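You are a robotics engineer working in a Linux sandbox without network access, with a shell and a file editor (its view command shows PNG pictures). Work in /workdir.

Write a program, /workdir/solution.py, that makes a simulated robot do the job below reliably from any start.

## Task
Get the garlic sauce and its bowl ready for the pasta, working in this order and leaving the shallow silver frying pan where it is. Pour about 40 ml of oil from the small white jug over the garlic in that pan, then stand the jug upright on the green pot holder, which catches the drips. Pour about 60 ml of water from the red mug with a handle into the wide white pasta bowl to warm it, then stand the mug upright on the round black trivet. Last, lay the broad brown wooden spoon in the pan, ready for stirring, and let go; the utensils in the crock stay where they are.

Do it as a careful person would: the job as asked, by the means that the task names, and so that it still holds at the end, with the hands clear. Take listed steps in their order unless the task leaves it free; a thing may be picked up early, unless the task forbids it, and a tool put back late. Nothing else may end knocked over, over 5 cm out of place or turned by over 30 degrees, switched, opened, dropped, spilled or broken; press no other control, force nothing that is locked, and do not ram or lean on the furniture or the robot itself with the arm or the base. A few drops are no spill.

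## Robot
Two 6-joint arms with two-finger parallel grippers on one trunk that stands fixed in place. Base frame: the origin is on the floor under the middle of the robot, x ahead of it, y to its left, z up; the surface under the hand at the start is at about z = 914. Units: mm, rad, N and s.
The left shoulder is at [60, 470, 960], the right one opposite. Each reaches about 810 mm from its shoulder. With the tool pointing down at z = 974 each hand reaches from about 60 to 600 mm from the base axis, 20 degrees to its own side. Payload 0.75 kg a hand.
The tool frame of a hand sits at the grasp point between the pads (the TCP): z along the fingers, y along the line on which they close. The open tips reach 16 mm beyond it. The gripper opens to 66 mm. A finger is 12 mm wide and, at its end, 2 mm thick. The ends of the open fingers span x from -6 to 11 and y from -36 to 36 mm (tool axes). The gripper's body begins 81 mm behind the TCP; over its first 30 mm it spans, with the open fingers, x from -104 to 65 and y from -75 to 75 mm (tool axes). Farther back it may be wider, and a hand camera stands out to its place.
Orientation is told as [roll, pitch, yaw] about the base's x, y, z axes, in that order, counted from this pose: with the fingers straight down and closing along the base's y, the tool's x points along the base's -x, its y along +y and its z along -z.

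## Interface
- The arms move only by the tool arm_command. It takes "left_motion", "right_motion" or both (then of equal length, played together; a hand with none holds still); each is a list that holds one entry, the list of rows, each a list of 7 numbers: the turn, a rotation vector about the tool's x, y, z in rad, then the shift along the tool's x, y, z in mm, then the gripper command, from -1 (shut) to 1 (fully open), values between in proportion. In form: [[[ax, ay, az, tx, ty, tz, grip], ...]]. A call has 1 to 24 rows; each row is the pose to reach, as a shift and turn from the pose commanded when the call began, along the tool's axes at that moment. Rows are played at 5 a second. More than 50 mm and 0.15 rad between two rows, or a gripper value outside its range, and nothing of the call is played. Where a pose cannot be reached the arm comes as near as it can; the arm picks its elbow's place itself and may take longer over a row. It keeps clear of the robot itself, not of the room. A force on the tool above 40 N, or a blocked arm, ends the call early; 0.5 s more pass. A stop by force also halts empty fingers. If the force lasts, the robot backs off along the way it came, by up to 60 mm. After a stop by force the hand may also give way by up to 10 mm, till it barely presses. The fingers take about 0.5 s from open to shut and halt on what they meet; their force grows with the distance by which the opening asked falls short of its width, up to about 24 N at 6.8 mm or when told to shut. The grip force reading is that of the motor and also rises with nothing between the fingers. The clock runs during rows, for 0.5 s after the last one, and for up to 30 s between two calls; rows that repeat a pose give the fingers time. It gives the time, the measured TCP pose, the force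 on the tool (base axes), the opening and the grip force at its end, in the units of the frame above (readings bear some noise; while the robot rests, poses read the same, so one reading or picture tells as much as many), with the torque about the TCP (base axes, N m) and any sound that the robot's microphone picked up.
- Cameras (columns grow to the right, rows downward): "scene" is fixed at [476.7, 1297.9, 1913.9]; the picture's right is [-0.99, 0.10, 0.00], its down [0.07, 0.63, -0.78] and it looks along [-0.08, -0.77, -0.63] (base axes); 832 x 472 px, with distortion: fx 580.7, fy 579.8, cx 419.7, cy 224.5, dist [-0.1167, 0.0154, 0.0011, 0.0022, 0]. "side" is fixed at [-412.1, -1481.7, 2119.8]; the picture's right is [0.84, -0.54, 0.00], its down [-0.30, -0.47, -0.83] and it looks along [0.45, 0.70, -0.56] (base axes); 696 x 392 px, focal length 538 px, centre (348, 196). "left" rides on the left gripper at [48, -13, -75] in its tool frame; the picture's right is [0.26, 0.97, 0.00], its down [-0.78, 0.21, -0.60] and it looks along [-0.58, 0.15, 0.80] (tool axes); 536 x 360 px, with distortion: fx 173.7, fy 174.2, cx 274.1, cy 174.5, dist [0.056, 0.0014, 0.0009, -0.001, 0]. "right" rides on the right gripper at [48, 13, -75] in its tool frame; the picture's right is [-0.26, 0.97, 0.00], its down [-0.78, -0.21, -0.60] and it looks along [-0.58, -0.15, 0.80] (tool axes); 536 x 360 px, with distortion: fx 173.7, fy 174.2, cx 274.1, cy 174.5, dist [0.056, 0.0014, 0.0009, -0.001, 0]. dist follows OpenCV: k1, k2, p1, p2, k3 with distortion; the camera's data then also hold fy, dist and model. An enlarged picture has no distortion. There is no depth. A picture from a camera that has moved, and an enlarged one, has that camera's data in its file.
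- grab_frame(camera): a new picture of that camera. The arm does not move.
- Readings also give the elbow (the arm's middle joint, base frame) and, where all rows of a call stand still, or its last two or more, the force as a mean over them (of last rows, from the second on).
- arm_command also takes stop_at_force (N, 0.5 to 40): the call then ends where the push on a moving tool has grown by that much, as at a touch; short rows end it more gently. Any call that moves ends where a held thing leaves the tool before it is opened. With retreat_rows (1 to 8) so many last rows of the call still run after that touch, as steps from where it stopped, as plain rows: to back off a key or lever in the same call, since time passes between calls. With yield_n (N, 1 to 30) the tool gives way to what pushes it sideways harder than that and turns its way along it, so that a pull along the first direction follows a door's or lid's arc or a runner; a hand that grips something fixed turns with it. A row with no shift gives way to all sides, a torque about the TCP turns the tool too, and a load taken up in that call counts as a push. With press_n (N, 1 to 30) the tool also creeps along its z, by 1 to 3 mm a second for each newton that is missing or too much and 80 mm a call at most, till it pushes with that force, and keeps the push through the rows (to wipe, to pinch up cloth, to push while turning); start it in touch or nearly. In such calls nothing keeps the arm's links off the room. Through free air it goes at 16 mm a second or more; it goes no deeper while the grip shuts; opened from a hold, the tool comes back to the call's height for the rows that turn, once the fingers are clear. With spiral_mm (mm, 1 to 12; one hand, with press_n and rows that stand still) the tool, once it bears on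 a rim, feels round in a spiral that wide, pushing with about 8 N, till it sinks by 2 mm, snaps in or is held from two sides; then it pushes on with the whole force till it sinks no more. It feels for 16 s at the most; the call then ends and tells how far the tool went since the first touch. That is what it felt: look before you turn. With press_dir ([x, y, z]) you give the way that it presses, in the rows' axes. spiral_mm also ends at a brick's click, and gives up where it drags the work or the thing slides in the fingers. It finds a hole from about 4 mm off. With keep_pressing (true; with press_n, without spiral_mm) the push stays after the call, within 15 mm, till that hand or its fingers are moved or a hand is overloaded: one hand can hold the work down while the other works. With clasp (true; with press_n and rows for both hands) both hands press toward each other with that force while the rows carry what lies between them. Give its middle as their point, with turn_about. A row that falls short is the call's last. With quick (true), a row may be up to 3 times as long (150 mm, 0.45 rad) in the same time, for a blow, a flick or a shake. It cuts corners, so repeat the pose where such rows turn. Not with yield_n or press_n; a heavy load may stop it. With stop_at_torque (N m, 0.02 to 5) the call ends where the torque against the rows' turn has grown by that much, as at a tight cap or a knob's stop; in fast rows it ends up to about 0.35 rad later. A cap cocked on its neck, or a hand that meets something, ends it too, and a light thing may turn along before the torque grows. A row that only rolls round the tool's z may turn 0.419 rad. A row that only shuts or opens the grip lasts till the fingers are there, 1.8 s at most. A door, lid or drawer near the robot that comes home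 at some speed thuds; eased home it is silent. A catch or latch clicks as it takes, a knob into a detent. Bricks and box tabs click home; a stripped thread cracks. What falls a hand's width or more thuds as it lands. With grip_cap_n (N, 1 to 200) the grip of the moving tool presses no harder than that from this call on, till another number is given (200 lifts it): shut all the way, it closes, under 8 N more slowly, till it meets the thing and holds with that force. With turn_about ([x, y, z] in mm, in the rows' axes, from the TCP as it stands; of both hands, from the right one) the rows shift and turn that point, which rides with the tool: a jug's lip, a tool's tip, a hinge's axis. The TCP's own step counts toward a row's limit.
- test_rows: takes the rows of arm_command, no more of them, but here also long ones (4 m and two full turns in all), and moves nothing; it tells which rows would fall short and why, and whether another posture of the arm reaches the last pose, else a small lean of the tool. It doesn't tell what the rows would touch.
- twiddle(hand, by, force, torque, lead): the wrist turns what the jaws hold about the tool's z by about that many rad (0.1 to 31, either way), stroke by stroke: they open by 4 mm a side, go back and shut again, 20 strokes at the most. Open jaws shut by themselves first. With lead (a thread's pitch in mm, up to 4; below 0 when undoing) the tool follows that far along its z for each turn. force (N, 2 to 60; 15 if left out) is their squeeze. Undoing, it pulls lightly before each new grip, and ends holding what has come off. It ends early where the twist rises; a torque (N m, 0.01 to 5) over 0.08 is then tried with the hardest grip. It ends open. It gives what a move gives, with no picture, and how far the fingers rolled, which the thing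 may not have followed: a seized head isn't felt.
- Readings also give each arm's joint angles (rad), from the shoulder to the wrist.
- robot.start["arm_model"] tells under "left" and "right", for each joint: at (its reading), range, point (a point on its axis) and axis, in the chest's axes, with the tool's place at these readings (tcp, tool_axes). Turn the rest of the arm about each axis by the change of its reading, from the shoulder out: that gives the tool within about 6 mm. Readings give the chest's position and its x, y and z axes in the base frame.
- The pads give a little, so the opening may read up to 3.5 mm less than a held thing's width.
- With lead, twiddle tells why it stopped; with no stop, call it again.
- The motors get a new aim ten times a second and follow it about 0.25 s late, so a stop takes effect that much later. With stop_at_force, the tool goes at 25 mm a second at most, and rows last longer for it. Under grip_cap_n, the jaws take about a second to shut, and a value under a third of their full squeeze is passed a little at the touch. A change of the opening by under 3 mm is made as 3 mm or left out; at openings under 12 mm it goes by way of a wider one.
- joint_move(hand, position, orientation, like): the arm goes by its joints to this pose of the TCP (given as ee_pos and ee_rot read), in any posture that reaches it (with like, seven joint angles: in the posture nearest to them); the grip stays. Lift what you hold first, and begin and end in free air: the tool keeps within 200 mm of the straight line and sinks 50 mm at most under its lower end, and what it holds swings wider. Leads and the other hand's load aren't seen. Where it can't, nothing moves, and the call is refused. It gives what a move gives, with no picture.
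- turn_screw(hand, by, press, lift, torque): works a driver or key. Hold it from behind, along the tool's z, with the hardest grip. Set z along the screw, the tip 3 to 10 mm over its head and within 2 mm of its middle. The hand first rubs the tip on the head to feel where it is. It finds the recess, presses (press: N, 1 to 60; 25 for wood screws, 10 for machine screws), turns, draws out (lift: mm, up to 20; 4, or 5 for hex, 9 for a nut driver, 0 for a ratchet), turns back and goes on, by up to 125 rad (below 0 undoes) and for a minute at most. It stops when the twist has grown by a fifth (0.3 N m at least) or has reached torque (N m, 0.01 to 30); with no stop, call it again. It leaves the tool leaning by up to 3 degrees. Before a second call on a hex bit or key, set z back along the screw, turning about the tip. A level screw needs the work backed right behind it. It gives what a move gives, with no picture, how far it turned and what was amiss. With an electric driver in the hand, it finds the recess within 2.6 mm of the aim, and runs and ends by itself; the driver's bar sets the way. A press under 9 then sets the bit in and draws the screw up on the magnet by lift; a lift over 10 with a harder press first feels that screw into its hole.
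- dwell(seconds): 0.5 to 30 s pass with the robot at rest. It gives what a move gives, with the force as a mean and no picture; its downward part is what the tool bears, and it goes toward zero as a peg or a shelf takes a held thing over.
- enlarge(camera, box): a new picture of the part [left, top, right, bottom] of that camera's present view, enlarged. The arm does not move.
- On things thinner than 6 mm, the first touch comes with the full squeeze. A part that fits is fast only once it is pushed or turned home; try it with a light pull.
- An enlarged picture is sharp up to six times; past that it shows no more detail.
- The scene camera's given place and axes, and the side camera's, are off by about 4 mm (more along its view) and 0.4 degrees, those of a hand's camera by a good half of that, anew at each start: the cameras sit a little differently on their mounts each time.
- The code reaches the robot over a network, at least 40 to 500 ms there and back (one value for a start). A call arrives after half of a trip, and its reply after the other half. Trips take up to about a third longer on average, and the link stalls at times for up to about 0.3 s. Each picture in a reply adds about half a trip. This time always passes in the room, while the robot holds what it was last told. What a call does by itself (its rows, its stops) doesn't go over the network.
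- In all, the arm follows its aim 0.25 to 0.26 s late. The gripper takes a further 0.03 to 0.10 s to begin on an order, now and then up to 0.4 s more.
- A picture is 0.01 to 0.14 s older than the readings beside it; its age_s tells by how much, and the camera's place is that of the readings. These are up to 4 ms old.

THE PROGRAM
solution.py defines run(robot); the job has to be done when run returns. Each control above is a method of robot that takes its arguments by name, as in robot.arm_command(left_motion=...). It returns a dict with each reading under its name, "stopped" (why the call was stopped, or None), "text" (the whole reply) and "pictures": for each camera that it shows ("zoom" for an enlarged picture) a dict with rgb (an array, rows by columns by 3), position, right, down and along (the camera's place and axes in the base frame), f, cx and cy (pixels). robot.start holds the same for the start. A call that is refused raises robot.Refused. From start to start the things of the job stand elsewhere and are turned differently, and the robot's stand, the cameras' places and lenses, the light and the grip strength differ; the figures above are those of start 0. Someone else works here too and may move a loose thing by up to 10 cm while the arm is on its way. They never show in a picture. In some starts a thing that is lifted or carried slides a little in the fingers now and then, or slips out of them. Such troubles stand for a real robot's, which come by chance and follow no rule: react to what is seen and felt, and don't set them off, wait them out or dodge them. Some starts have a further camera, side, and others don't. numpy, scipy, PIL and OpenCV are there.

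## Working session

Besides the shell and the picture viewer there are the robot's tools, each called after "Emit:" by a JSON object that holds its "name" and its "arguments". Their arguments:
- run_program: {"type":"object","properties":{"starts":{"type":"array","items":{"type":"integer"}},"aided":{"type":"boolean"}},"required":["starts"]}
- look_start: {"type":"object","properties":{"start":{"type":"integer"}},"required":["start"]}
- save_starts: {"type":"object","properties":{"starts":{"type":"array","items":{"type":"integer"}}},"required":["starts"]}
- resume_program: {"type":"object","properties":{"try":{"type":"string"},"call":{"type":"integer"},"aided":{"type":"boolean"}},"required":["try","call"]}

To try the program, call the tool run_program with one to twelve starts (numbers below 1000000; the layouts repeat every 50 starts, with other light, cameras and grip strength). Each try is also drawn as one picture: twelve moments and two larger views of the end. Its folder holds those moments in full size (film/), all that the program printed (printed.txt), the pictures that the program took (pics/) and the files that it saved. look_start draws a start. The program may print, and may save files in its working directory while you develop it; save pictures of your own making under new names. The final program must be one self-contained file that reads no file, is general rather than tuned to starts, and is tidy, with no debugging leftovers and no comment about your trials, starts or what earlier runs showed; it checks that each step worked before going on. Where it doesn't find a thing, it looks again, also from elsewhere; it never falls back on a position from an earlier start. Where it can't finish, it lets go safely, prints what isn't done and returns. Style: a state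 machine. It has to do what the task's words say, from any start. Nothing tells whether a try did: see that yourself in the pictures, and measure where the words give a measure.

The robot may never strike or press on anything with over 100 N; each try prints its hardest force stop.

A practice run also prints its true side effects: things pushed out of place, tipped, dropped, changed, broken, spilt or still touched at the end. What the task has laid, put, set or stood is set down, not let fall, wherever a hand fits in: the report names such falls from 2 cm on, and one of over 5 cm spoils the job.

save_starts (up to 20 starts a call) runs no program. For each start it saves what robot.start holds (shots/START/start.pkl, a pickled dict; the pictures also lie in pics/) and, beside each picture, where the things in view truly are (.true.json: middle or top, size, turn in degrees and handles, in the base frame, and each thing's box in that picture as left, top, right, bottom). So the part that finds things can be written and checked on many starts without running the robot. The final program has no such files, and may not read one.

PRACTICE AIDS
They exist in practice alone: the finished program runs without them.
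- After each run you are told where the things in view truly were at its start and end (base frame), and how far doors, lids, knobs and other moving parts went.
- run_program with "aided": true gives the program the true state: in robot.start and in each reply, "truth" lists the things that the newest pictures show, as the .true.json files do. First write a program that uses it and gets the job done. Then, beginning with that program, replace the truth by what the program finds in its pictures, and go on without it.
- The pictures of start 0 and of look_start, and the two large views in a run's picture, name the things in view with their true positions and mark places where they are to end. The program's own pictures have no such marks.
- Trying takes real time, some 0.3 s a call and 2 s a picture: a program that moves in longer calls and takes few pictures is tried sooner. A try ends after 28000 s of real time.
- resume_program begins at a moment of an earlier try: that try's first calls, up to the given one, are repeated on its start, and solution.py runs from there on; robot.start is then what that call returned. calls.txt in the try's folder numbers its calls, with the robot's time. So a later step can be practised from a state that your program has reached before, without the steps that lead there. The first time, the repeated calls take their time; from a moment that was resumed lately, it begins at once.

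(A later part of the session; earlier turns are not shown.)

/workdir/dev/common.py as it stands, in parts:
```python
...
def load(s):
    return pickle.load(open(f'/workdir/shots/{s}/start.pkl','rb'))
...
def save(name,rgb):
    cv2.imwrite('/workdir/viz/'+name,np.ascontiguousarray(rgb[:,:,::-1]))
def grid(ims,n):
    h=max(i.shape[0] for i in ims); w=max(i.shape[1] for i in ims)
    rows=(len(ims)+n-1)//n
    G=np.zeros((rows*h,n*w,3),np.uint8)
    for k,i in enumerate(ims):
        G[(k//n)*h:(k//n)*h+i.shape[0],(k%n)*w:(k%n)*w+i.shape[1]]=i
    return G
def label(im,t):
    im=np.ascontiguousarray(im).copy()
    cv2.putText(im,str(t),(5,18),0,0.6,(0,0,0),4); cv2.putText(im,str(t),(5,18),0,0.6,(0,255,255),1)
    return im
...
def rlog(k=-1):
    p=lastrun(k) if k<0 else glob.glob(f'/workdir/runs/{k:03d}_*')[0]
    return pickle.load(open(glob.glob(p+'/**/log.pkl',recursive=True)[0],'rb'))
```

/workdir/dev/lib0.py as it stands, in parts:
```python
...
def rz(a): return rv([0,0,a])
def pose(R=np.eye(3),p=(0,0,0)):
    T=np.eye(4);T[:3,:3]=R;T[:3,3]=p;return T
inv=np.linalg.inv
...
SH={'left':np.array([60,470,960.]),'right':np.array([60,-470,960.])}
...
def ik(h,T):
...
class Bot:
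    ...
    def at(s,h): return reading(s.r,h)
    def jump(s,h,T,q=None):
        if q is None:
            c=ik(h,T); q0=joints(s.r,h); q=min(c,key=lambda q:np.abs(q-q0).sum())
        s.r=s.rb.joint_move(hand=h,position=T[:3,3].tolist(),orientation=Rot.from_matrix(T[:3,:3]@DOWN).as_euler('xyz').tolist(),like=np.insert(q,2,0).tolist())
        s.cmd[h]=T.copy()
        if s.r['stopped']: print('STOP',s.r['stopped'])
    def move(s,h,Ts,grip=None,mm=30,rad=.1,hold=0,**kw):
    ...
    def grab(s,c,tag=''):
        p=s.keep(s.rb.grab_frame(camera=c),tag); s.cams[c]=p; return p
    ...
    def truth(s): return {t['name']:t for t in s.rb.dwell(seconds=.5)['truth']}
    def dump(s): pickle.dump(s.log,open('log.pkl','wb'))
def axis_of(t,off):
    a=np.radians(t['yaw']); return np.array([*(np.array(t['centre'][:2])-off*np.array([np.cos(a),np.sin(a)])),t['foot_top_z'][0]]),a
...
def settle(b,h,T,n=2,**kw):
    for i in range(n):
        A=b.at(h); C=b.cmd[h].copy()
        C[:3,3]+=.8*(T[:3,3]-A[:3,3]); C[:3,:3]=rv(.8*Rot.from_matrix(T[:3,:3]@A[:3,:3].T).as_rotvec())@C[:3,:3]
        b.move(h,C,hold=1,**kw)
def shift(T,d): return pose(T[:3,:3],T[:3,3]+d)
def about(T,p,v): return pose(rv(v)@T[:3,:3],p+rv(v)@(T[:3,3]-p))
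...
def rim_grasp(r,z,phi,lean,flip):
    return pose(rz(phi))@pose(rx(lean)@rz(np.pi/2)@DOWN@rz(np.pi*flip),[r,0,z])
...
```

Emit:
{"name": "run_program", "arguments": {"starts": [8], "aided": true}}

```text
start 8: the program ran to its end; ended at 164 s after 109 calls; force stops 5, the hardest at 55 N; side effects: mug tipped; milk jug tipped; spilled 190 ml or g; something was spilt; picture: runs/006_start8/film.png
truly, at the start (base frame, mm): milk jug middle [357.0, 199.0, 964.0], turned 0.0 degrees; frying pan middle [429.0, -142.0, 978.0], turned -118.0 degrees; pot holder middle [390.0, 384.0, 920.0], turned 88.0 degrees; mug middle [564.0, 188.0, 961.0], turned 171.0 degrees; pasta bowl middle [433.0, 637.0, 936.0], turned 12.0 degrees; trivet middle [610.0, 380.0, 923.0], turned -90.0 degrees; wooden spoon middle [588.0, -444.0, 943.0], turned -90.0 degrees; burner grate middle [472.0, -488.0, 922.0], turned -90.0 degrees; front right burner knob middle [303.0, -469.0, 838.0], turned to 0.0 degrees (shut 0.0, open 165.0); back right burner knob middle [303.0, -569.0, 838.0], turned to 0.0 degrees (shut 0.0, open 165.0); oven knob middle [303.0, -267.0, 838.0], turned to 0.0 degrees (shut 0.0, open 265.0); back left burner knob middle [303.0, 35.0, 838.0], turned to 0.0 degrees (shut 0.0, open 165.0); stock pot lid middle [699.0, -488.0, 1094.0], turned 0.0 degrees; burner grate middle [472.0, -50.0, 922.0], turned -90.0 degrees; stock pot middle [699.0, -488.0, 1003.0], turned 0.0 degrees; front left burner knob middle [303.0, -65.0, 838.0], turned to 0.0 degrees (shut 0.0, open 165.0)
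truly, at the end (base frame, mm): milk jug middle [311.0, 282.0, 941.0], turned 99.0 degrees; frying pan middle [429.0, -142.0, 978.0], turned -118.0 degrees; pot holder middle [397.0, 393.0, 920.0], turned 87.0 degrees; mug middle [579.0, 177.0, 970.0], turned -103.0 degrees; pasta bowl middle [433.0, 637.0, 936.0], turned 12.0 degrees; trivet middle [610.0, 380.0, 923.0], turned -90.0 degrees; wooden spoon middle [588.0, -444.0, 943.0], turned -90.0 degrees; garlic dish middle [720.0, 200.0, 937.0], turned -90.0 degrees; burner grate middle [472.0, -50.0, 922.0], turned -90.0 degrees; burner grate middle [472.0, -488.0, 922.0], turned -90.0 degrees; salt shaker middle [770.0, 325.0, 958.0], turned -90.0 degrees; cast iron griddle middle [699.0, 2.0, 1027.0], turned 120.0 degrees; pepper mill middle [820.0, 200.0, 1004.0], turned -90.0 degrees; front right burner knob middle [303.0, -469.0, 838.0], turned to 0.0 degrees (shut 0.0, open 165.0); burner grate middle [696.0, -50.0, 922.0], turned 90.0 degrees; back right burner knob middle [303.0, -569.0, 838.0], turned to 0.0 degrees (shut 0.0, open 165.0)
truly, parts that move: front right burner knob turns from 0 (shut) to 165 (open) degrees: 0 at the start, 0 to 0 on the way, 0 at the end; back right burner knob turns from 0 (shut) to 165 (open) degrees: 0 at the start, 0 to 0 on the way, 0 at the end; oven knob turns from 0 (shut) to 265 (open) degrees: 0 at the start, 0 to 0 on the way, 0 at the end; back left burner knob turns from 0 (shut) to 165 (open) degrees: 0 at the start, 0 to 0 on the way, 0 at the end; front left burner knob turns from 0 (shut) to 165 (open) degrees: 0 at the start, 0 to 0 on the way, 0 at the end; top drawer slides from 0 (shut) to 575 (open) mm: 0 at the start, 0 to 0 on the way, 0 at the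 end
, 98.0)
jug rim (0, -48, 0) gap 0.0 25.4 F [-0.7, 1.8, 2.2] pred [ 317.  294. 1089.] tilt 42 yaw 95 true ([343.0, 284.0, 945.0], 96, 98.0)
jug rim back gap 0.0 26.2 F [9.4, -9.6, 7.9] pred [ 321.  267. 1059.] tilt 6 yaw 94 true ([343.0, 284.0, 945.0], 96, 98.0)
jug rim down gap 0.0 25.3 F [0.9, -0.4, 5.8] pred [321. 264. 959.] tilt 7 yaw 94 true ([343.0, 284.0, 945.0], 96, 98.0)
STOP stopped in row 6 (left hand): the force on the tool passed its limit at 40 N (the readings are from after the stop); the commanded pose is now the measured one
STOP stopped in row 2 (left hand): the force on the tool passed its limit at 55 N (the readings are from after the stop); the commanded pose is now the measured one
jug neck open gap 65.9 0.8 F [2.8, -1.8, 29.7] pred [352. 279. 964.] tilt 5 yaw 99 true ([345.0, 283.0, 946.0], 96, 99.0)
jug neck shut gap 0.0 23.4 F [-3.4, 2.9, 6.5] pred [354. 278. 972.] tilt 6 yaw 98 true ([345.0, 282.0, 946.0], 96, 99.0)
jug neck lift gap 0.0 23.7 F [-8.2, 5.2, -9.9] pred [ 351.  280. 1072.] tilt 4 yaw 98 true ([344.0, 282.0, 946.0], 96, 99.0)
jug neck (0, -48, 0) gap 0.0 23.0 F [-11.4, 15.2, -9.0] pred [ 350.  298. 1094.] tilt 42 yaw 98 true ([344.0, 282.0, 946.0], 96, 99.0)
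jug neck back gap 0.0 22.6 F [12.3, -8.9, 8.6] pred [ 355.  275. 1067.] tilt 6 yaw 97 true ([344.0, 282.0, 946.0], 96, 99.0)
jug neck down gap 0.0 22.9 F [7.9, -4.3, 18.1] pred [357. 269. 972.] tilt 9 yaw 97 true ([346.0, 280.0, 946.0], 96, 99.0)
mug handle open gap 43.0 0.1 F [-3.5, 0.7, 1.1] pred [564. 188. 959.] tilt 0 yaw 171 true ([564.0, 188.0, 961.0], 0, 171.0)
mug handle shut gap 13.7 33.0 F [0.9, -2.0, 3.6] pred [564. 188. 959.] tilt 0 yaw 171 true ([564.0, 188.0, 962.0], 0, 172.0)
mug handle lift gap 13.6 33.0 F [-4.2, 3.3, -12.8] pred [ 565.  188. 1042.] tilt 3 yaw 171 true ([560.0, 191.0, 1010.0], 47, 175.0)
STOP stopped in row 4 (left hand): the held thing left the tool; the commanded pose is now the measured one
mug handle (0, -48, 0) gap 0.0 26.2 F [16.6, -10.8, 10.2] pred [ 563.  189. 1052.] tilt 16 yaw 171 true ([579.0, 177.0, 970.0], 89, -103.0)
mug handle (45, 0, 0) gap 0.0 26.0 F [17.7, -6.1, 3.7] pred [ 565.  184. 1070.] tilt 45 yaw 171 true ([579.0, 177.0, 970.0], 89, -103.0)
mug handle back gap 0.0 25.3 F [-14.5, 11.5, -8.9] pred [ 562.  191. 1084.] tilt 1 yaw 171 true ([579.0, 177.0, 970.0], 89, -103.0)
mug handle down gap 0.0 25.6 F [2.6, -1.8, 6.6] pred [565. 189. 980.] tilt 2 yaw 171 true ([579.0, 177.0, 970.0], 89, -103.0)
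mug rim no ik
```

```bash
cd /workdir/dev; cat $(ls -d ../runs/* | tail -1)/printed.txt | head -12; python3 -c "
from common import *
L=rlog()
save('a.png',grid([label(cv2.resize(l['pic']['rgb'],None,fx=.6,fy=.6,interpolation=cv2.INTER_AREA),l['tag']) for i,l in enumerate(L)],6))"
```

```text
jug handle open gap 43.0 0.0 F [-1.4, 0.5, 1.5] pred [357. 199. 961.] tilt 0 yaw 0 true ([357.0, 199.0, 964.0], 0, 0.0)
jug handle shut gap 12.5 32.6 F [-1.5, 1.5, 0.5] pred [357. 200. 961.] tilt 0 yaw 0 true ([357.0, 200.0, 964.0], 0, 2.0)
jug handle lift gap 12.5 32.7 F [-9.5, 9.1, -13.3] pred [ 358.  200. 1061.] tilt 1 yaw 0 true ([373.0, 200.0, 1021.0], 68, -2.0)
jug handle (0, -48, 0) gap 12.3 32.2 F [10.2, -13.4, 1.2] pred [ 379.  198. 1027.] tilt 46 yaw -1 true ([419.0, 196.0, 1011.0], 116, -178.0)
jug handle back gap 12.3 32.8 F [-15.7, 12.0, -12.0] pred [ 356.  200. 1069.] tilt 0 yaw 0 true ([372.0, 199.0, 1028.0], 69, -1.0)
STOP stopped in row 10 (left hand): the force on the tool passed its limit at 40 N (the readings are from after the stop); the commanded pose is now the measured one
jug handle down gap 12.6 33.4 F [-11.0, 9.7, -9.1] pred [ 364.  202. 1001.] tilt 4 yaw 1 true ([377.0, 201.0, 977.0], 62, 4.0)
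STOP stopped in row 5 (left hand): the force on the tool passed its limit at 44 N (the readings are from after the stop); the commanded pose is now the measured one
STOP stopped in row 2 (left hand): the force on the tool passed its limit at 52 N (the readings are from after the stop); the commanded pose is now the measured one
jug rim open gap 29.3 0.0 F [-6.0, 3.0, 28.5] pred [318. 269. 950.] tilt 4 yaw 95 true ([339.0, 282.0, 945.0], 97, 98.0)
jug rim shut gap 0.0 25.4 F [1.1, -1.5, -3.3] pred [319. 267. 952.] tilt 5 yaw 94 true ([343.0, 284.0, 945.0], 96, 98.0)
jug rim lift gap 0.0 26.4 F [-1.9, 3.2, -9.7] pred [ 318.  268. 1060.] tilt 4 yaw 94 true ([343.0, 284.0, 945.0], 96, 98.0)
```

View /workdir/viz/a.png

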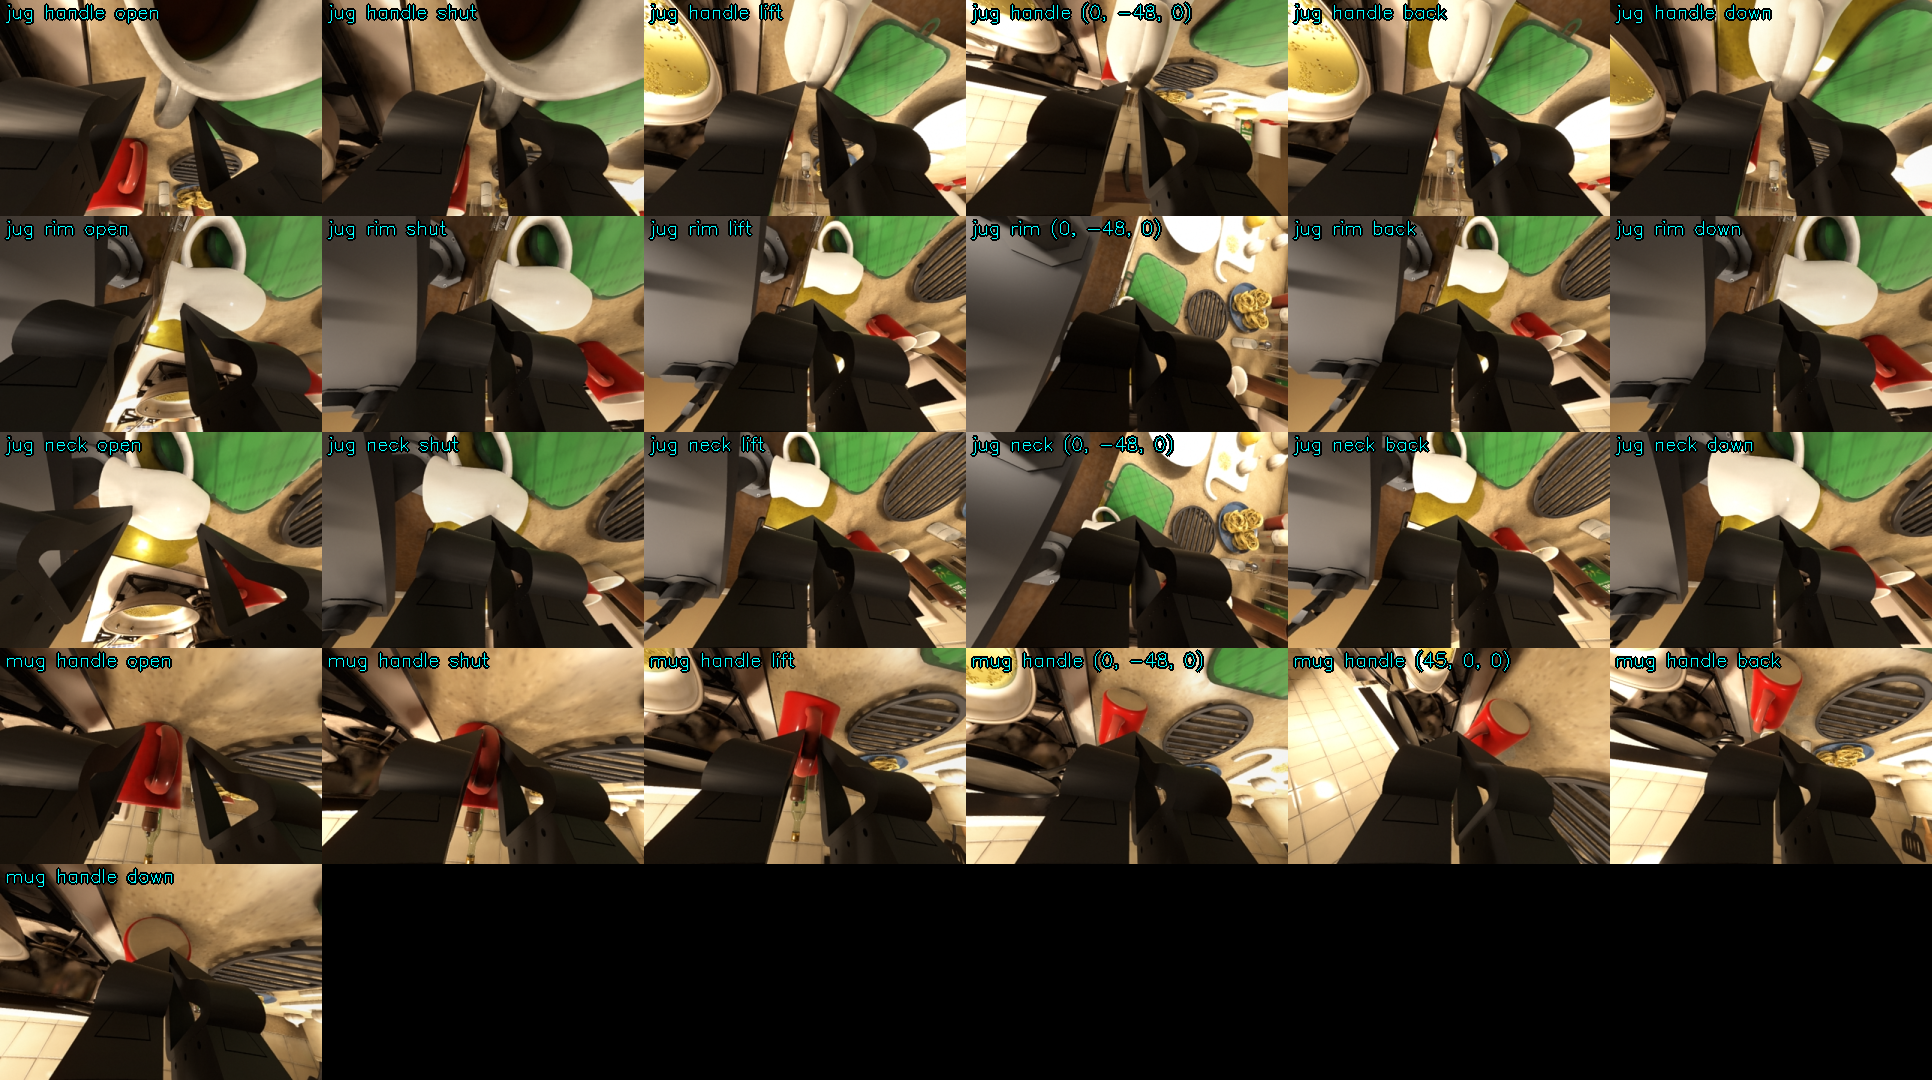

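```bash
cd /workdir/dev; cat >> lib0.py <<'E'
def trial(b,h,name,off,mk,opening,tag,tilts):
    t=b.truth()[name]; c,a=axis_of(t,off); O=pose(rz(a),c)
    if t['tilt']>3: return
    best=None
    for G in mk:
        T=O@G; pre=shift(T,[0,0,75])
        if ik(h,T) and ik(h,pre) and ik(h,shift(T,[0,0,110])): best=G; break
    if best is None: print(tag,'no ik'); return
    b.move(h,b.cmd[h],grip=opening); b.jump(h,pre); settle(b,h,pre,1)
    b.move(h,shift(b.cmd[h],[0,0,-70]),mm=15); settle(b,h,T,2)
    def rep(w,pic=True):
        t=b.truth().get(name); A=b.at(h)@inv(G)
        if pic: b.grab(h,tag+' '+w)
        cc=(A@[off,0,50 if off==17 else 47.5,1])[:3]
        print(tag,w,'gap',b.r[h+'_finger_gap'],'pred',cc.round(0),'tilt %.0f yaw %.0f'%(np.degrees(np.arccos(A[2,2])),np.degrees(np.arctan2(A[1,0],A[0,0]))),'true',t and (t['centre'],t['tilt'],t['yaw']))
        return t['tilt'] if t else 0
    rep('open',False)
    b.move(h,b.cmd[h],grip=-1,hold=4); rep('shut'); C0=b.cmd[h].copy()
    b.move(h,shift(C0,[0,0,35]),mm=10)
    if rep('lift0',False)<15:
        U=shift(C0,[0,0,110]); b.move(h,U,mm=15); rep('lift')
        for d in tilts:
            P=about(U,U[:3,3],(O@G)[:3,1]*0+O[:3,:3]@np.radians(d))
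            if not ik(h,P): print('no ik',d); continue
            b.move(h,P,rad=.08,hold=5); rep(str(d)); b.move(h,U,rad=.08)
        rep('back')
    b.move(h,C0,mm=12); rep('down',False)
    b.move(h,b.cmd[h],grip=opening,hold=3); b.move(h,shift(b.cmd[h],[0,0,100]))
E
cat > e3.py <<'E'
def run(robot):
    b=Bot(robot); h='left'
    T=b.truth()
    trial(b,h,'milk jug',17,[rim_grasp(28.5,91,s*np.pi/2,0,f) for s in (1,-1) for f in (0,1)],-.1,'jug rim90',[(0,-52,0)])
    trial(b,h,'milk jug',17,[rim_grasp(28.5,91,s*np.pi/4,0,f) for s in (1,-1) for f in (1,0)],-.1,'jug rim45',[(0,-52,0)])
    c,a=axis_of(T['mug'],19); az=np.arctan2(*(c-SH[h])[1::-1])
    for lean in (.3,.7):
      for s in (1,-1):
        phi=az-a+s*np.pi/2
        if np.cos(phi)>.6: continue
        u=np.array([np.cos(phi),np.sin(phi),0]); v=np.cross(Z,u)
        trial(b,h,'mug',19,[rim_grasp(37,84,phi,-s*lean,f) for f in ((0,1) if s>0 else (1,0))],0,'mug rim %.1f'%lean,[tuple((-48*v).round()),tuple((48*u).round()),tuple((-48*u).round())])
        break
    b.dump()
E
cat lib0.py e3.py > ../solution.py; python3 -c "
from lib0 import *
for s in (1,-1):
  for f in (0,1):
    G=rim_grasp(37,84,s*np.pi/2,-s*.5,f); print(s,f,G[:3,2],G[:3,0])"
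```

```text
1 0 [ 0.48 -0.   -0.88] [ 0.88 -0.    0.48]
1 1 [ 0.48 -0.   -0.88] [-0.88  0.   -0.48]
-1 0 [ 0.48  0.   -0.88] [-0.88  0.   -0.48]
-1 1 [ 0.48  0.   -0.88] [0.88 0.   0.48]
```

Emit:
{"name": "run_program", "arguments": {"starts": [1,17], "aided": true}}

```text
start 1: the program ran to its end; ended at 154 s after 113 calls; force stops 0; side effects: none; picture: runs/007_start1/film.png
truly, at the start (base frame, mm): milk jug middle [332.0, 148.0, 964.0], turned -6.0 degrees; frying pan middle [379.0, -192.0, 978.0], turned -118.0 degrees; pot holder middle [360.0, 330.0, 920.0], turned -90.0 degrees; mug middle [479.0, 153.0, 961.0], turned 156.0 degrees; pasta bowl middle [360.0, 678.0, 936.0], turned -31.0 degrees; trivet middle [560.0, 330.0, 923.0], turned -90.0 degrees; wooden spoon middle [538.0, -494.0, 943.0], turned -90.0 degrees; burner grate middle [422.0, -538.0, 922.0], turned -90.0 degrees; front right burner knob middle [253.0, -519.0, 838.0], turned to 0.0 degrees (shut 0.0, open 165.0); back right burner knob middle [253.0, -619.0, 838.0], turned to 0.0 degrees (shut 0.0, open 165.0); oven knob middle [253.0, -317.0, 838.0], turned to 0.0 degrees (shut 0.0, open 265.0); stock pot lid middle [649.0, -538.0, 1094.0], turned 0.0 degrees; stock pot middle [649.0, -538.0, 1003.0], turned 0.0 degrees; back left burner knob middle [253.0, -15.0, 838.0], turned to 0.0 degrees (shut 0.0, open 165.0); burner grate middle [646.0, -538.0, 922.0], turned 90.0 degrees; spoon rest middle [661.0, -348.0, 930.0], turned -1.0 degrees
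truly, at the end (base frame, mm): milk jug middle [325.0, 135.0, 964.0], turned 1.0 degrees; frying pan middle [379.0, -192.0, 978.0], turned -118.0 degrees; pot holder middle [360.0, 330.0, 920.0], turned -90.0 degrees; mug middle [452.0, 151.0, 961.0], turned 169.0 degrees; pasta bowl middle [360.0, 678.0, 936.0], turned -31.0 degrees; trivet middle [560.0, 330.0, 923.0], turned -90.0 degrees; wooden spoon middle [538.0, -494.0, 943.0], turned -90.0 degrees; garlic dish middle [670.0, 150.0, 937.0], turned -90.0 degrees; burner grate middle [422.0, -538.0, 922.0], turned -90.0 degrees; salt shaker middle [720.0, 275.0, 958.0], turned -90.0 degrees; pepper mill middle [770.0, 150.0, 1004.0], turned -90.0 degrees; cast iron griddle middle [649.0, -48.0, 1027.0], turned 120.0 degrees; front right burner knob middle [253.0, -519.0, 838.0], turned to 0.0 degrees (shut 0.0, open 165.0); burner grate middle [422.0, -100.0, 922.0], turned -90.0 degrees; burner grate middle [646.0, -100.0, 922.0], turned 90.0 degrees; saucepan middle [634.0, -175.0, 993.0], turned -115.0 degrees
truly, parts that move: front right burner knob turns from 0 (shut) to 165 (open) degrees: 0 at the start, 0 to 0 on the way, 0 at the end; back right burner knob turns from 0 (shut) to 165 (open) degrees: 0 at the start, 0 to 0 on the way, 0 at the end; oven knob turns from 0 (shut) to 265 (open) degrees: 0 at the start, 0 to 0 on the way, 0 at the end; back left burner knob turns from 0 (shut) to 165 (open) degrees: 0 at the start, 0 to 0 on the way, 0 at the end; front left burner knob turns from 0 (shut) to 165 (open) degrees: 0 at the start, 0 to 0 on the way, 0 at the end; top drawer slides from 0 (shut) to 575 (open) mm: 0 at the start, 0 to 0 on the way, 0 at the end
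 2, 0.0)
jug rim45 lift0 gap 4.6 pred [332. 138. 991.] tilt 1 yaw -1 true ([327.0, 135.0, 993.0], 2, 0.0)
jug rim45 lift gap 4.6 pred [ 332.  137. 1072.] tilt 0 yaw -1 true ([328.0, 134.0, 1073.0], 2, 0.0)
jug rim45 (0, -52, 0) gap 4.6 pred [ 367.  133. 1072.] tilt 51 yaw -4 true ([358.0, 129.0, 1071.0], 48, -2.0)
jug rim45 back gap 4.6 pred [ 332.  137. 1073.] tilt 0 yaw -1 true ([327.0, 134.0, 1074.0], 2, 1.0)
jug rim45 down gap 4.6 pred [331. 138. 963.] tilt 1 yaw -1 true ([327.0, 135.0, 964.0], 2, 1.0)
mug rim 0.3 open gap 32.6 pred [480. 153. 959.] tilt 0 yaw 156 true ([479.0, 153.0, 961.0], 0, 156.0)
mug rim 0.3 shut gap 5.4 pred [480. 154. 959.] tilt 0 yaw 156 true ([479.0, 151.0, 962.0], 0, 159.0)
mug rim 0.3 lift0 gap 5.1 pred [478. 156. 991.] tilt 1 yaw 156 true ([478.0, 150.0, 993.0], 2, 160.0)
mug rim 0.3 lift gap 5.1 pred [ 480.  155. 1082.] tilt 1 yaw 156 true ([479.0, 150.0, 1083.0], 4, 160.0)
mug rim 0.3 (np.float64(-47.0), np.float64(11.0), np.float64(-0.0)) gap 5.0 pred [ 507.  183. 1044.] tilt 48 yaw 150 true ([505.0, 176.0, 1043.0], 47, 152.0)
no ik (np.float64(-11.0), np.float64(-47.0), np.float64(0.0))
mug rim 0.3 (np.float64(11.0), np.float64(47.0), np.float64(-0.0)) gap 5.0 pred [ 508.  130. 1060.] tilt 47 yaw 161 true ([509.0, 130.0, 1068.0], 50, 170.0)
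mug rim 0.3 back gap 5.0 pred [ 480.  155. 1082.] tilt 1 yaw 156 true ([480.0, 150.0, 1083.0], 4, 160.0)
mug rim 0.3 down gap 5.0 pred [479. 156. 960.] tilt 0 yaw 156 true ([479.0, 150.0, 962.0], 2, 161.0)
mug rim 0.7 open gap 33.0 pred [480. 149. 961.] tilt 0 yaw 161 true ([481.0, 149.0, 961.0], 0, 161.0)
mug rim 0.7 shut gap 7.8 pred [479. 149. 961.] tilt 0 yaw 161 true ([477.0, 151.0, 962.0], 2, 155.0)
mug rim 0.7 lift0 gap 7.7 pred [478. 151. 976.] tilt 3 yaw 161 true ([478.0, 152.0, 976.0], 2, 156.0)
mug rim 0.7 lift gap 7.7 pred [ 483.  148. 1042.] tilt 3 yaw 161 true ([482.0, 149.0, 1042.0], 1, 156.0)
mug rim 0.7 (np.float64(-47.0), np.float64(11.0), np.float64(-0.0)) gap 6.9 pred [ 502.  183. 1048.] tilt 48 yaw 157 true ([500.0, 176.0, 1045.0], 42, 153.0)
no ik (np.float64(-11.0), np.float64(-47.0), np.float64(0.0))
mug rim 0.7 (np.float64(11.0), np.float64(47.0), np.float64(-0.0)) gap 5.0 pred [ 501.  135. 1037.] tilt 28 yaw 162 true ([508.0, 123.0, 1046.0], 43, 174.0)
mug rim 0.7 back gap 5.0 pred [ 472.  154. 1070.] tilt 18 yaw 161 true ([477.0, 141.0, 1064.0], 5, 168.0)
mug rim 0.7 down gap 5.0 pred [448. 170. 971.] tilt 17 yaw 162 true ([455.0, 155.0, 965.0], 5, 170.0)

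start 17: the program ran to its end; ended at 163 s after 109 calls; force stops 0; side effects: none; picture: runs/007_start17/film.png
truly, at the start (base frame, mm): milk jug middle [318.0, 163.0, 964.0], turned -153.0 degrees; frying pan middle [379.0, -192.0, 978.0], turned -118.0 degrees; pot holder middle [360.0, 330.0, 920.0], turned -90.0 degrees; mug middle [467.0, 156.0, 961.0], turned -2.0 degrees; pasta bowl middle [349.0, 568.0, 936.0], turned -100.0 degrees; trivet middle [560.0, 330.0, 923.0], turned -90.0 degrees; wooden spoon middle [538.0, -494.0, 943.0], turned -90.0 degrees; burner grate middle [422.0, -538.0, 922.0], turned -90.0 degrees; front right burner knob middle [253.0, -519.0, 838.0], turned to 0.0 degrees (shut 0.0, open 165.0); back right burner knob middle [253.0, -619.0, 838.0], turned to 0.0 degrees (shut 0.0, open 165.0); oven knob middle [253.0, -317.0, 838.0], turned to 0.0 degrees (shut 0.0, open 265.0); stock pot lid middle [649.0, -538.0, 1094.0], turned 0.0 degrees; stock pot middle [649.0, -538.0, 1003.0], turned 0.0 degrees; back left burner knob middle [253.0, -15.0, 838.0], turned to 0.0 degrees (shut 0.0, open 165.0); burner grate middle [422.0, -100.0, 922.0], turned -90.0 degrees; burner grate middle [646.0, -538.0, 922.0], turned 90.0 degrees
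truly, at the end (base frame, mm): milk jug middle [340.0, 185.0, 964.0], turned 170.0 degrees; frying pan middle [379.0, -192.0, 978.0], turned -118.0 degrees; pot holder middle [360.0, 330.0, 920.0], turned -90.0 degrees; mug middle [486.0, 125.0, 961.0], turned -33.0 degrees; pasta bowl middle [349.0, 568.0, 936.0], turned -100.0 degrees; trivet middle [560.0, 330.0, 923.0], turned -90.0 degrees; wooden spoon middle [538.0, -494.0, 943.0], turned -90.0 degrees; burner grate middle [422.0, -100.0, 922.0], turned -90.0 degrees; burner grate middle [422.0, -538.0, 922.0], turned -90.0 degrees; garlic dish middle [670.0, 150.0, 937.0], turned -90.0 degrees; cast iron griddle middle [649.0, -48.0, 1027.0], turned 120.0 degrees; back left burner knob middle [253.0, -15.0, 838.0], turned to 0.0 degrees (shut 0.0, open 165.0); front right burner knob middle [253.0, -519.0, 838.0], turned to 0.0 degrees (shut 0.0, open 165.0); salt shaker middle [720.0, 275.0, 958.0], turned -90.0 degrees; burner grate middle [646.0, -100.0, 922.0], turned 90.0 degrees; pepper mill middle [770.0, 150.0, 1004.0], turned -90.0 degrees
truly, parts that move: front right burner knob turns from 0 (shut) to 165 (open) degrees: 0 at the start, 0 to 0 on the way, 0 at the end; back right burner knob turns from 0 (shut) to 165 (open) degrees: 0 at the start, 0 to 0 on the way, 0 at the end; oven knob turns from 0 (shut) to 265 (open) degrees: 0 at the start, 0 to 0 on the way, 0 at the end; back left burner knob turns from 0 (shut) to 165 (open) degrees: 0 at the start, 0 to 0 on the way, 0 at the end; front left burner knob turns from 0 (shut) to 165 (open) degrees: 0 at the start, 0 to 0 on the way, 0 at the end
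 shut gap 4.7 pred [320. 177. 964.] tilt 0 yaw -166 true ([335.0, 182.0, 965.0], 8, 170.0)
jug rim45 lift0 gap 4.7 pred [318. 179. 994.] tilt 1 yaw -166 true ([334.0, 184.0, 995.0], 8, 171.0)
jug rim45 lift gap 4.7 pred [ 320.  177. 1077.] tilt 1 yaw -166 true ([334.0, 181.0, 1078.0], 8, 173.0)
no ik (0, -52, 0)
jug rim45 back gap 4.7 pred [ 320.  177. 1077.] tilt 1 yaw -166 true ([334.0, 181.0, 1079.0], 8, 173.0)
jug rim45 down gap 4.7 pred [319. 178. 965.] tilt 1 yaw -166 true ([334.0, 183.0, 965.0], 8, 170.0)
mug rim 0.3 open gap 32.7 pred [467. 157. 958.] tilt 0 yaw -2 true ([467.0, 156.0, 961.0], 0, -2.0)
mug rim 0.3 shut gap 4.4 pred [466. 157. 956.] tilt 0 yaw -2 true ([474.0, 149.0, 968.0], 10, -16.0)
mug rim 0.3 lift0 gap 4.4 pred [466. 158. 984.] tilt 1 yaw -1 true ([474.0, 151.0, 996.0], 10, -15.0)
mug rim 0.3 lift gap 4.4 pred [ 466.  158. 1071.] tilt 0 yaw -2 true ([474.0, 153.0, 1083.0], 10, -13.0)
mug rim 0.3 (np.float64(-38.0), np.float64(29.0), np.float64(-0.0)) gap 4.4 pred [ 442.  125. 1048.] tilt 47 yaw -11 true ([445.0, 125.0, 1035.0], 37, -17.0)
mug rim 0.3 (np.float64(-29.0), np.float64(-38.0), np.float64(0.0)) gap 4.5 pred [ 488.  140. 1079.] tilt 46 yaw 9 true ([477.0, 119.0, 1089.0], 49, -9.0)
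no ik (np.float64(29.0), np.float64(38.0), np.float64(-0.0))
mug rim 0.3 back gap 4.6 pred [ 465.  156. 1071.] tilt 0 yaw -2 true ([472.0, 152.0, 1081.0], 8, -12.0)
mug rim 0.3 down gap 4.4 pred [466. 156. 957.] tilt 1 yaw -2 true ([473.0, 149.0, 967.0], 9, -15.0)
mug rim 0.7 open gap 33.9 pred [479. 157. 963.] tilt 0 yaw -14 true ([478.0, 154.0, 962.0], 1, -14.0)
mug rim 0.7 shut gap 11.4 pred [480. 157. 963.] tilt 0 yaw -14 true ([473.0, 148.0, 967.0], 8, -17.0)
mug rim 0.7 lift0 gap 7.0 pred [473. 158. 970.] tilt 3 yaw -14 true ([474.0, 137.0, 972.0], 10, -29.0)
mug rim 0.7 lift gap 6.9 pred [ 476.  154. 1035.] tilt 4 yaw -14 true ([481.0, 137.0, 1039.0], 9, -27.0)
mug rim 0.7 (np.float64(-38.0), np.float64(29.0), np.float64(-0.0)) gap 6.6 pred [ 443.  129. 1037.] tilt 48 yaw -24 true ([443.0, 118.0, 1022.0], 42, -25.0)
mug rim 0.7 (np.float64(-29.0), np.float64(-38.0), np.float64(0.0)) gap 6.7 pred [ 491.  139. 1085.] tilt 47 yaw -3 true ([468.0, 100.0, 1089.0], 58, -19.0)
no ik (np.float64(29.0), np.float64(38.0), np.float64(-0.0))
mug rim 0.7 back gap 6.7 pred [ 475.  158. 1056.] tilt 2 yaw -14 true ([480.0, 140.0, 1058.0], 11, -28.0)
mug rim 0.7 down gap 6.7 pred [477. 154. 967.] tilt 1 yaw -14 true ([477.0, 132.0, 972.0], 13, -30.0)
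```

```bash
cd /workdir/dev; for d in $(ls -d ../runs/* | tail -2); do cat $d/printed.txt; done; python3 -c "
from common import *
L=rlog()
save('a.png',grid([label(cv2.resize(l['pic']['rgb'],None,fx=.6,fy=.6,interpolation=cv2.INTER_AREA),l['tag'][:24]) for i,l in enumerate(L)],4))"
```

```text
jug rim90 open gap 30.1 pred [332. 148. 963.] tilt 0 yaw -6 true ([332.0, 148.0, 964.0], 0, -6.0)
jug rim90 shut gap 4.5 pred [333. 149. 961.] tilt 0 yaw -6 true ([334.0, 142.0, 966.0], 6, -1.0)
jug rim90 lift0 gap 4.5 pred [331. 151. 984.] tilt 1 yaw -6 true ([332.0, 143.0, 990.0], 5, -1.0)
jug rim90 lift gap 4.5 pred [ 332.  149. 1066.] tilt 0 yaw -6 true ([333.0, 142.0, 1072.0], 6, -2.0)
jug rim90 (0, -52, 0) gap 4.5 pred [ 358.  143. 1084.] tilt 51 yaw -8 true ([349.0, 136.0, 1090.0], 49, -1.0)
jug rim90 back gap 4.5 pred [ 332.  149. 1066.] tilt 1 yaw -6 true ([333.0, 142.0, 1072.0], 5, -1.0)
jug rim90 down gap 4.5 pred [332. 149. 960.] tilt 1 yaw -6 true ([333.0, 142.0, 966.0], 5, -1.0)
jug rim45 open gap 29.4 pred [333. 137. 964.] tilt 0 yaw -1 true ([332.0, 137.0, 964.0], 0, -1.0)
jug rim45 shut gap 4.6 pred [332. 137. 963.] tilt 0 yaw -1 true ([328.0, 134.0, 964.0], 2, 0.0)
jug rim45 lift0 gap 4.6 pred [332. 138. 991.] tilt 1 yaw -1 true ([327.0, 135.0, 993.0], 2, 0.0)
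jug rim45 lift gap 4.6 pred [ 332.  137. 1072.] tilt 0 yaw -1 true ([328.0, 134.0, 1073.0], 2, 0.0)
jug rim45 (0, -52, 0) gap 4.6 pred [ 367.  133. 1072.] tilt 51 yaw -4 true ([358.0, 129.0, 1071.0], 48, -2.0)
jug rim45 back gap 4.6 pred [ 332.  137. 1073.] tilt 0 yaw -1 true ([327.0, 134.0, 1074.0], 2, 1.0)
jug rim45 down gap 4.6 pred [331. 138. 963.] tilt 1 yaw -1 true ([327.0, 135.0, 964.0], 2, 1.0)
mug rim 0.3 open gap 32.6 pred [480. 153. 959.] tilt 0 yaw 156 true ([479.0, 153.0, 961.0], 0, 156.0)
mug rim 0.3 shut gap 5.4 pred [480. 154. 959.] tilt 0 yaw 156 true ([479.0, 151.0, 962.0], 0, 159.0)
mug rim 0.3 lift0 gap 5.1 pred [478. 156. 991.] tilt 1 yaw 156 true ([478.0, 150.0, 993.0], 2, 160.0)
mug rim 0.3 lift gap 5.1 pred [ 480.  155. 1082.] tilt 1 yaw 156 true ([479.0, 150.0, 1083.0], 4, 160.0)
mug rim 0.3 (np.float64(-47.0), np.float64(11.0), np.float64(-0.0)) gap 5.0 pred [ 507.  183. 1044.] tilt 48 yaw 150 true ([505.0, 176.0, 1043.0], 47, 152.0)
no ik (np.float64(-11.0), np.float64(-47.0), np.float64(0.0))
mug rim 0.3 (np.float64(11.0), np.float64(47.0), np.float64(-0.0)) gap 5.0 pred [ 508.  130. 1060.] tilt 47 yaw 161 true ([509.0, 130.0, 1068.0], 50, 170.0)
mug rim 0.3 back gap 5.0 pred [ 480.  155. 1082.] tilt 1 yaw 156 true ([480.0, 150.0, 1083.0], 4, 160.0)
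mug rim 0.3 down gap 5.0 pred [479. 156. 960.] tilt 0 yaw 156 true ([479.0, 150.0, 962.0], 2, 161.0)
mug rim 0.7 open gap 33.0 pred [480. 149. 961.] tilt 0 yaw 161 true ([481.0, 149.0, 961.0], 0, 161.0)
mug rim 0.7 shut gap 7.8 pred [479. 149. 961.] tilt 0 yaw 161 true ([477.0, 151.0, 962.0], 2, 155.0)
mug rim 0.7 lift0 gap 7.7 pred [478. 151. 976.] tilt 3 yaw 161 true ([478.0, 152.0, 976.0], 2, 156.0)
mug rim 0.7 lift gap 7.7 pred [ 483.  148. 1042.] tilt 3 yaw 161 true ([482.0, 149.0, 1042.0], 1, 156.0)
mug rim 0.7 (np.float64(-47.0), np.float64(11.0), np.float64(-0.0)) gap 6.9 pred [ 502.  183. 1048.] tilt 48 yaw 157 true ([500.0, 176.0, 1045.0], 42, 153.0)
no ik (np.float64(-11.0), np.float64(-47.0), np.float64(0.0))
mug rim 0.7 (np.float64(11.0), np.float64(47.0), np.float64(-0.0)) gap 5.0 pred [ 501.  135. 1037.] tilt 28 yaw 162 true ([508.0, 123.0, 1046.0], 43, 174.0)
mug rim 0.7 back gap 5.0 pred [ 472.  154. 1070.] tilt 18 yaw 161 true ([477.0, 141.0, 1064.0], 5, 168.0)
mug rim 0.7 down gap 5.0 pred [448. 170. 971.] tilt 17 yaw 162 true ([455.0, 155.0, 965.0], 5, 170.0)
jug rim90 open gap 30.0 pred [319. 163. 959.] tilt 0 yaw -153 true ([318.0, 163.0, 964.0], 0, -153.0)
jug rim90 shut gap 4.7 pred [318. 163. 959.] tilt 0 yaw -153 true ([323.0, 169.0, 967.0], 9, -165.0)
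jug rim90 lift0 gap 4.7 pred [317. 163. 990.] tilt 1 yaw -153 true ([322.0, 168.0, 1000.0], 9, -164.0)
jug rim90 lift gap 4.7 pred [ 317.  163. 1077.] tilt 1 yaw -153 true ([320.0, 166.0, 1085.0], 8, -162.0)
jug rim90 (0, -52, 0) gap 4.6 pred [ 297.  150. 1108.] tilt 51 yaw -152 true ([298.0, 151.0, 1099.0], 49, -163.0)
jug rim90 back gap 4.7 pred [ 320.  159. 1066.] tilt 1 yaw -153 true ([324.0, 163.0, 1074.0], 9, -163.0)
jug rim90 down gap 4.7 pred [317. 163. 959.] tilt 1 yaw -153 true ([322.0, 169.0, 967.0], 9, -165.0)
jug rim45 open gap 29.7 pred [320. 177. 965.] tilt 0 yaw -166 true ([321.0, 177.0, 964.0], 0, -166.0)
jug rim45 shut gap 4.7 pred [320. 177. 964.] tilt 0 yaw -166 true ([335.0, 182.0, 965.0], 8, 170.0)
jug rim45 lift0 gap 4.7 pred [318. 179. 994.] tilt 1 yaw -166 true ([334.0, 184.0, 995.0], 8, 171.0)
jug rim45 lift gap 4.7 pred [ 320.  177. 1077.] tilt 1 yaw -166 true ([334.0, 181.0, 1078.0], 8, 173.0)
no ik (0, -52, 0)
jug rim45 back gap 4.7 pred [ 320.  177. 1077.] tilt 1 yaw -166 true ([334.0, 181.0, 1079.0], 8, 173.0)
jug rim45 down gap 4.7 pred [319. 178. 965.] tilt 1 yaw -166 true ([334.0, 183.0, 965.0], 8, 170.0)
mug rim 0.3 open gap 32.7 pred [467. 157. 958.] tilt 0 yaw -2 true ([467.0, 156.0, 961.0], 0, -2.0)
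mug rim 0.3 shut gap 4.4 pred [466. 157. 956.] tilt 0 yaw -2 true ([474.0, 149.0, 968.0], 10, -16.0)
mug rim 0.3 lift0 gap 4.4 pred [466. 158. 984.] tilt 1 yaw -1 true ([474.0, 151.0, 996.0], 10, -15.0)
mug rim 0.3 lift gap 4.4 pred [ 466.  158. 1071.] tilt 0 yaw -2 true ([474.0, 153.0, 1083.0], 10, -13.0)
mug rim 0.3 (np.float64(-38.0), np.float64(29.0), np.float64(-0.0)) gap 4.4 pred [ 442.  125. 1048.] tilt 47 yaw -11 true ([445.0, 125.0, 1035.0], 37, -17.0)
mug rim 0.3 (np.float64(-29.0), np.float64(-38.0), np.float64(0.0)) gap 4.5 pred [ 488.  140. 1079.] tilt 46 yaw 9 true ([477.0, 119.0, 1089.0], 49, -9.0)
no ik (np.float64(29.0), np.float64(38.0), np.float64(-0.0))
mug rim 0.3 back gap 4.6 pred [ 465.  156. 1071.] tilt 0 yaw -2 true ([472.0, 152.0, 1081.0], 8, -12.0)
mug rim 0.3 down gap 4.4 pred [466. 156. 957.] tilt 1 yaw -2 true ([473.0, 149.0, 967.0], 9, -15.0)
mug rim 0.7 open gap 33.9 pred [479. 157. 963.] tilt 0 yaw -14 true ([478.0, 154.0, 962.0], 1, -14.0)
mug rim 0.7 shut gap 11.4 pred [480. 157. 963.] tilt 0 yaw -14 true ([473.0, 148.0, 967.0], 8, -17.0)
mug rim 0.7 lift0 gap 7.0 pred [473. 158. 970.] tilt 3 yaw -14 true ([474.0, 137.0, 972.0], 10, -29.0)
mug rim 0.7 lift gap 6.9 pred [ 476.  154. 1035.] tilt 4 yaw -14 true ([481.0, 137.0, 1039.0], 9, -27.0)
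mug rim 0.7 (np.float64(-38.0), np.float64(29.0), np.float64(-0.0)) gap 6.6 pred [ 443.  129. 1037.] tilt 48 yaw -24 true ([443.0, 118.0, 1022.0], 42, -25.0)
mug rim 0.7 (np.float64(-29.0), np.float64(-38.0), np.float64(0.0)) gap 6.7 pred [ 491.  139. 1085.] tilt 47 yaw -3 true ([468.0, 100.0, 1089.0], 58, -19.0)
no ik (np.float64(29.0), np.float64(38.0), np.float64(-0.0))
mug rim 0.7 back gap 6.7 pred [ 475.  158. 1056.] tilt 2 yaw -14 true ([480.0, 140.0, 1058.0], 11, -28.0)
mug rim 0.7 down gap 6.7 pred [477. 154. 967.] tilt 1 yaw -14 true ([477.0, 132.0, 972.0], 13, -30.0)
```

```bash
cd /workdir/dev; python3 -c "
from common import *
L=[l for d in ('007_start1','007_start17') for l in pickle.load(open('/workdir/runs/'+d+'/log.pkl','rb'))]
L=[l for l in L if 'shut' not in l['tag'] and 'back' not in l['tag']]
save('a.png',grid([label(l['pic']['rgb'][:260,60:500],l['tag'].replace('np.float64','')[:34]) for i,l in enumerate(L[:16])],4))"
```

```text
(no output)
```

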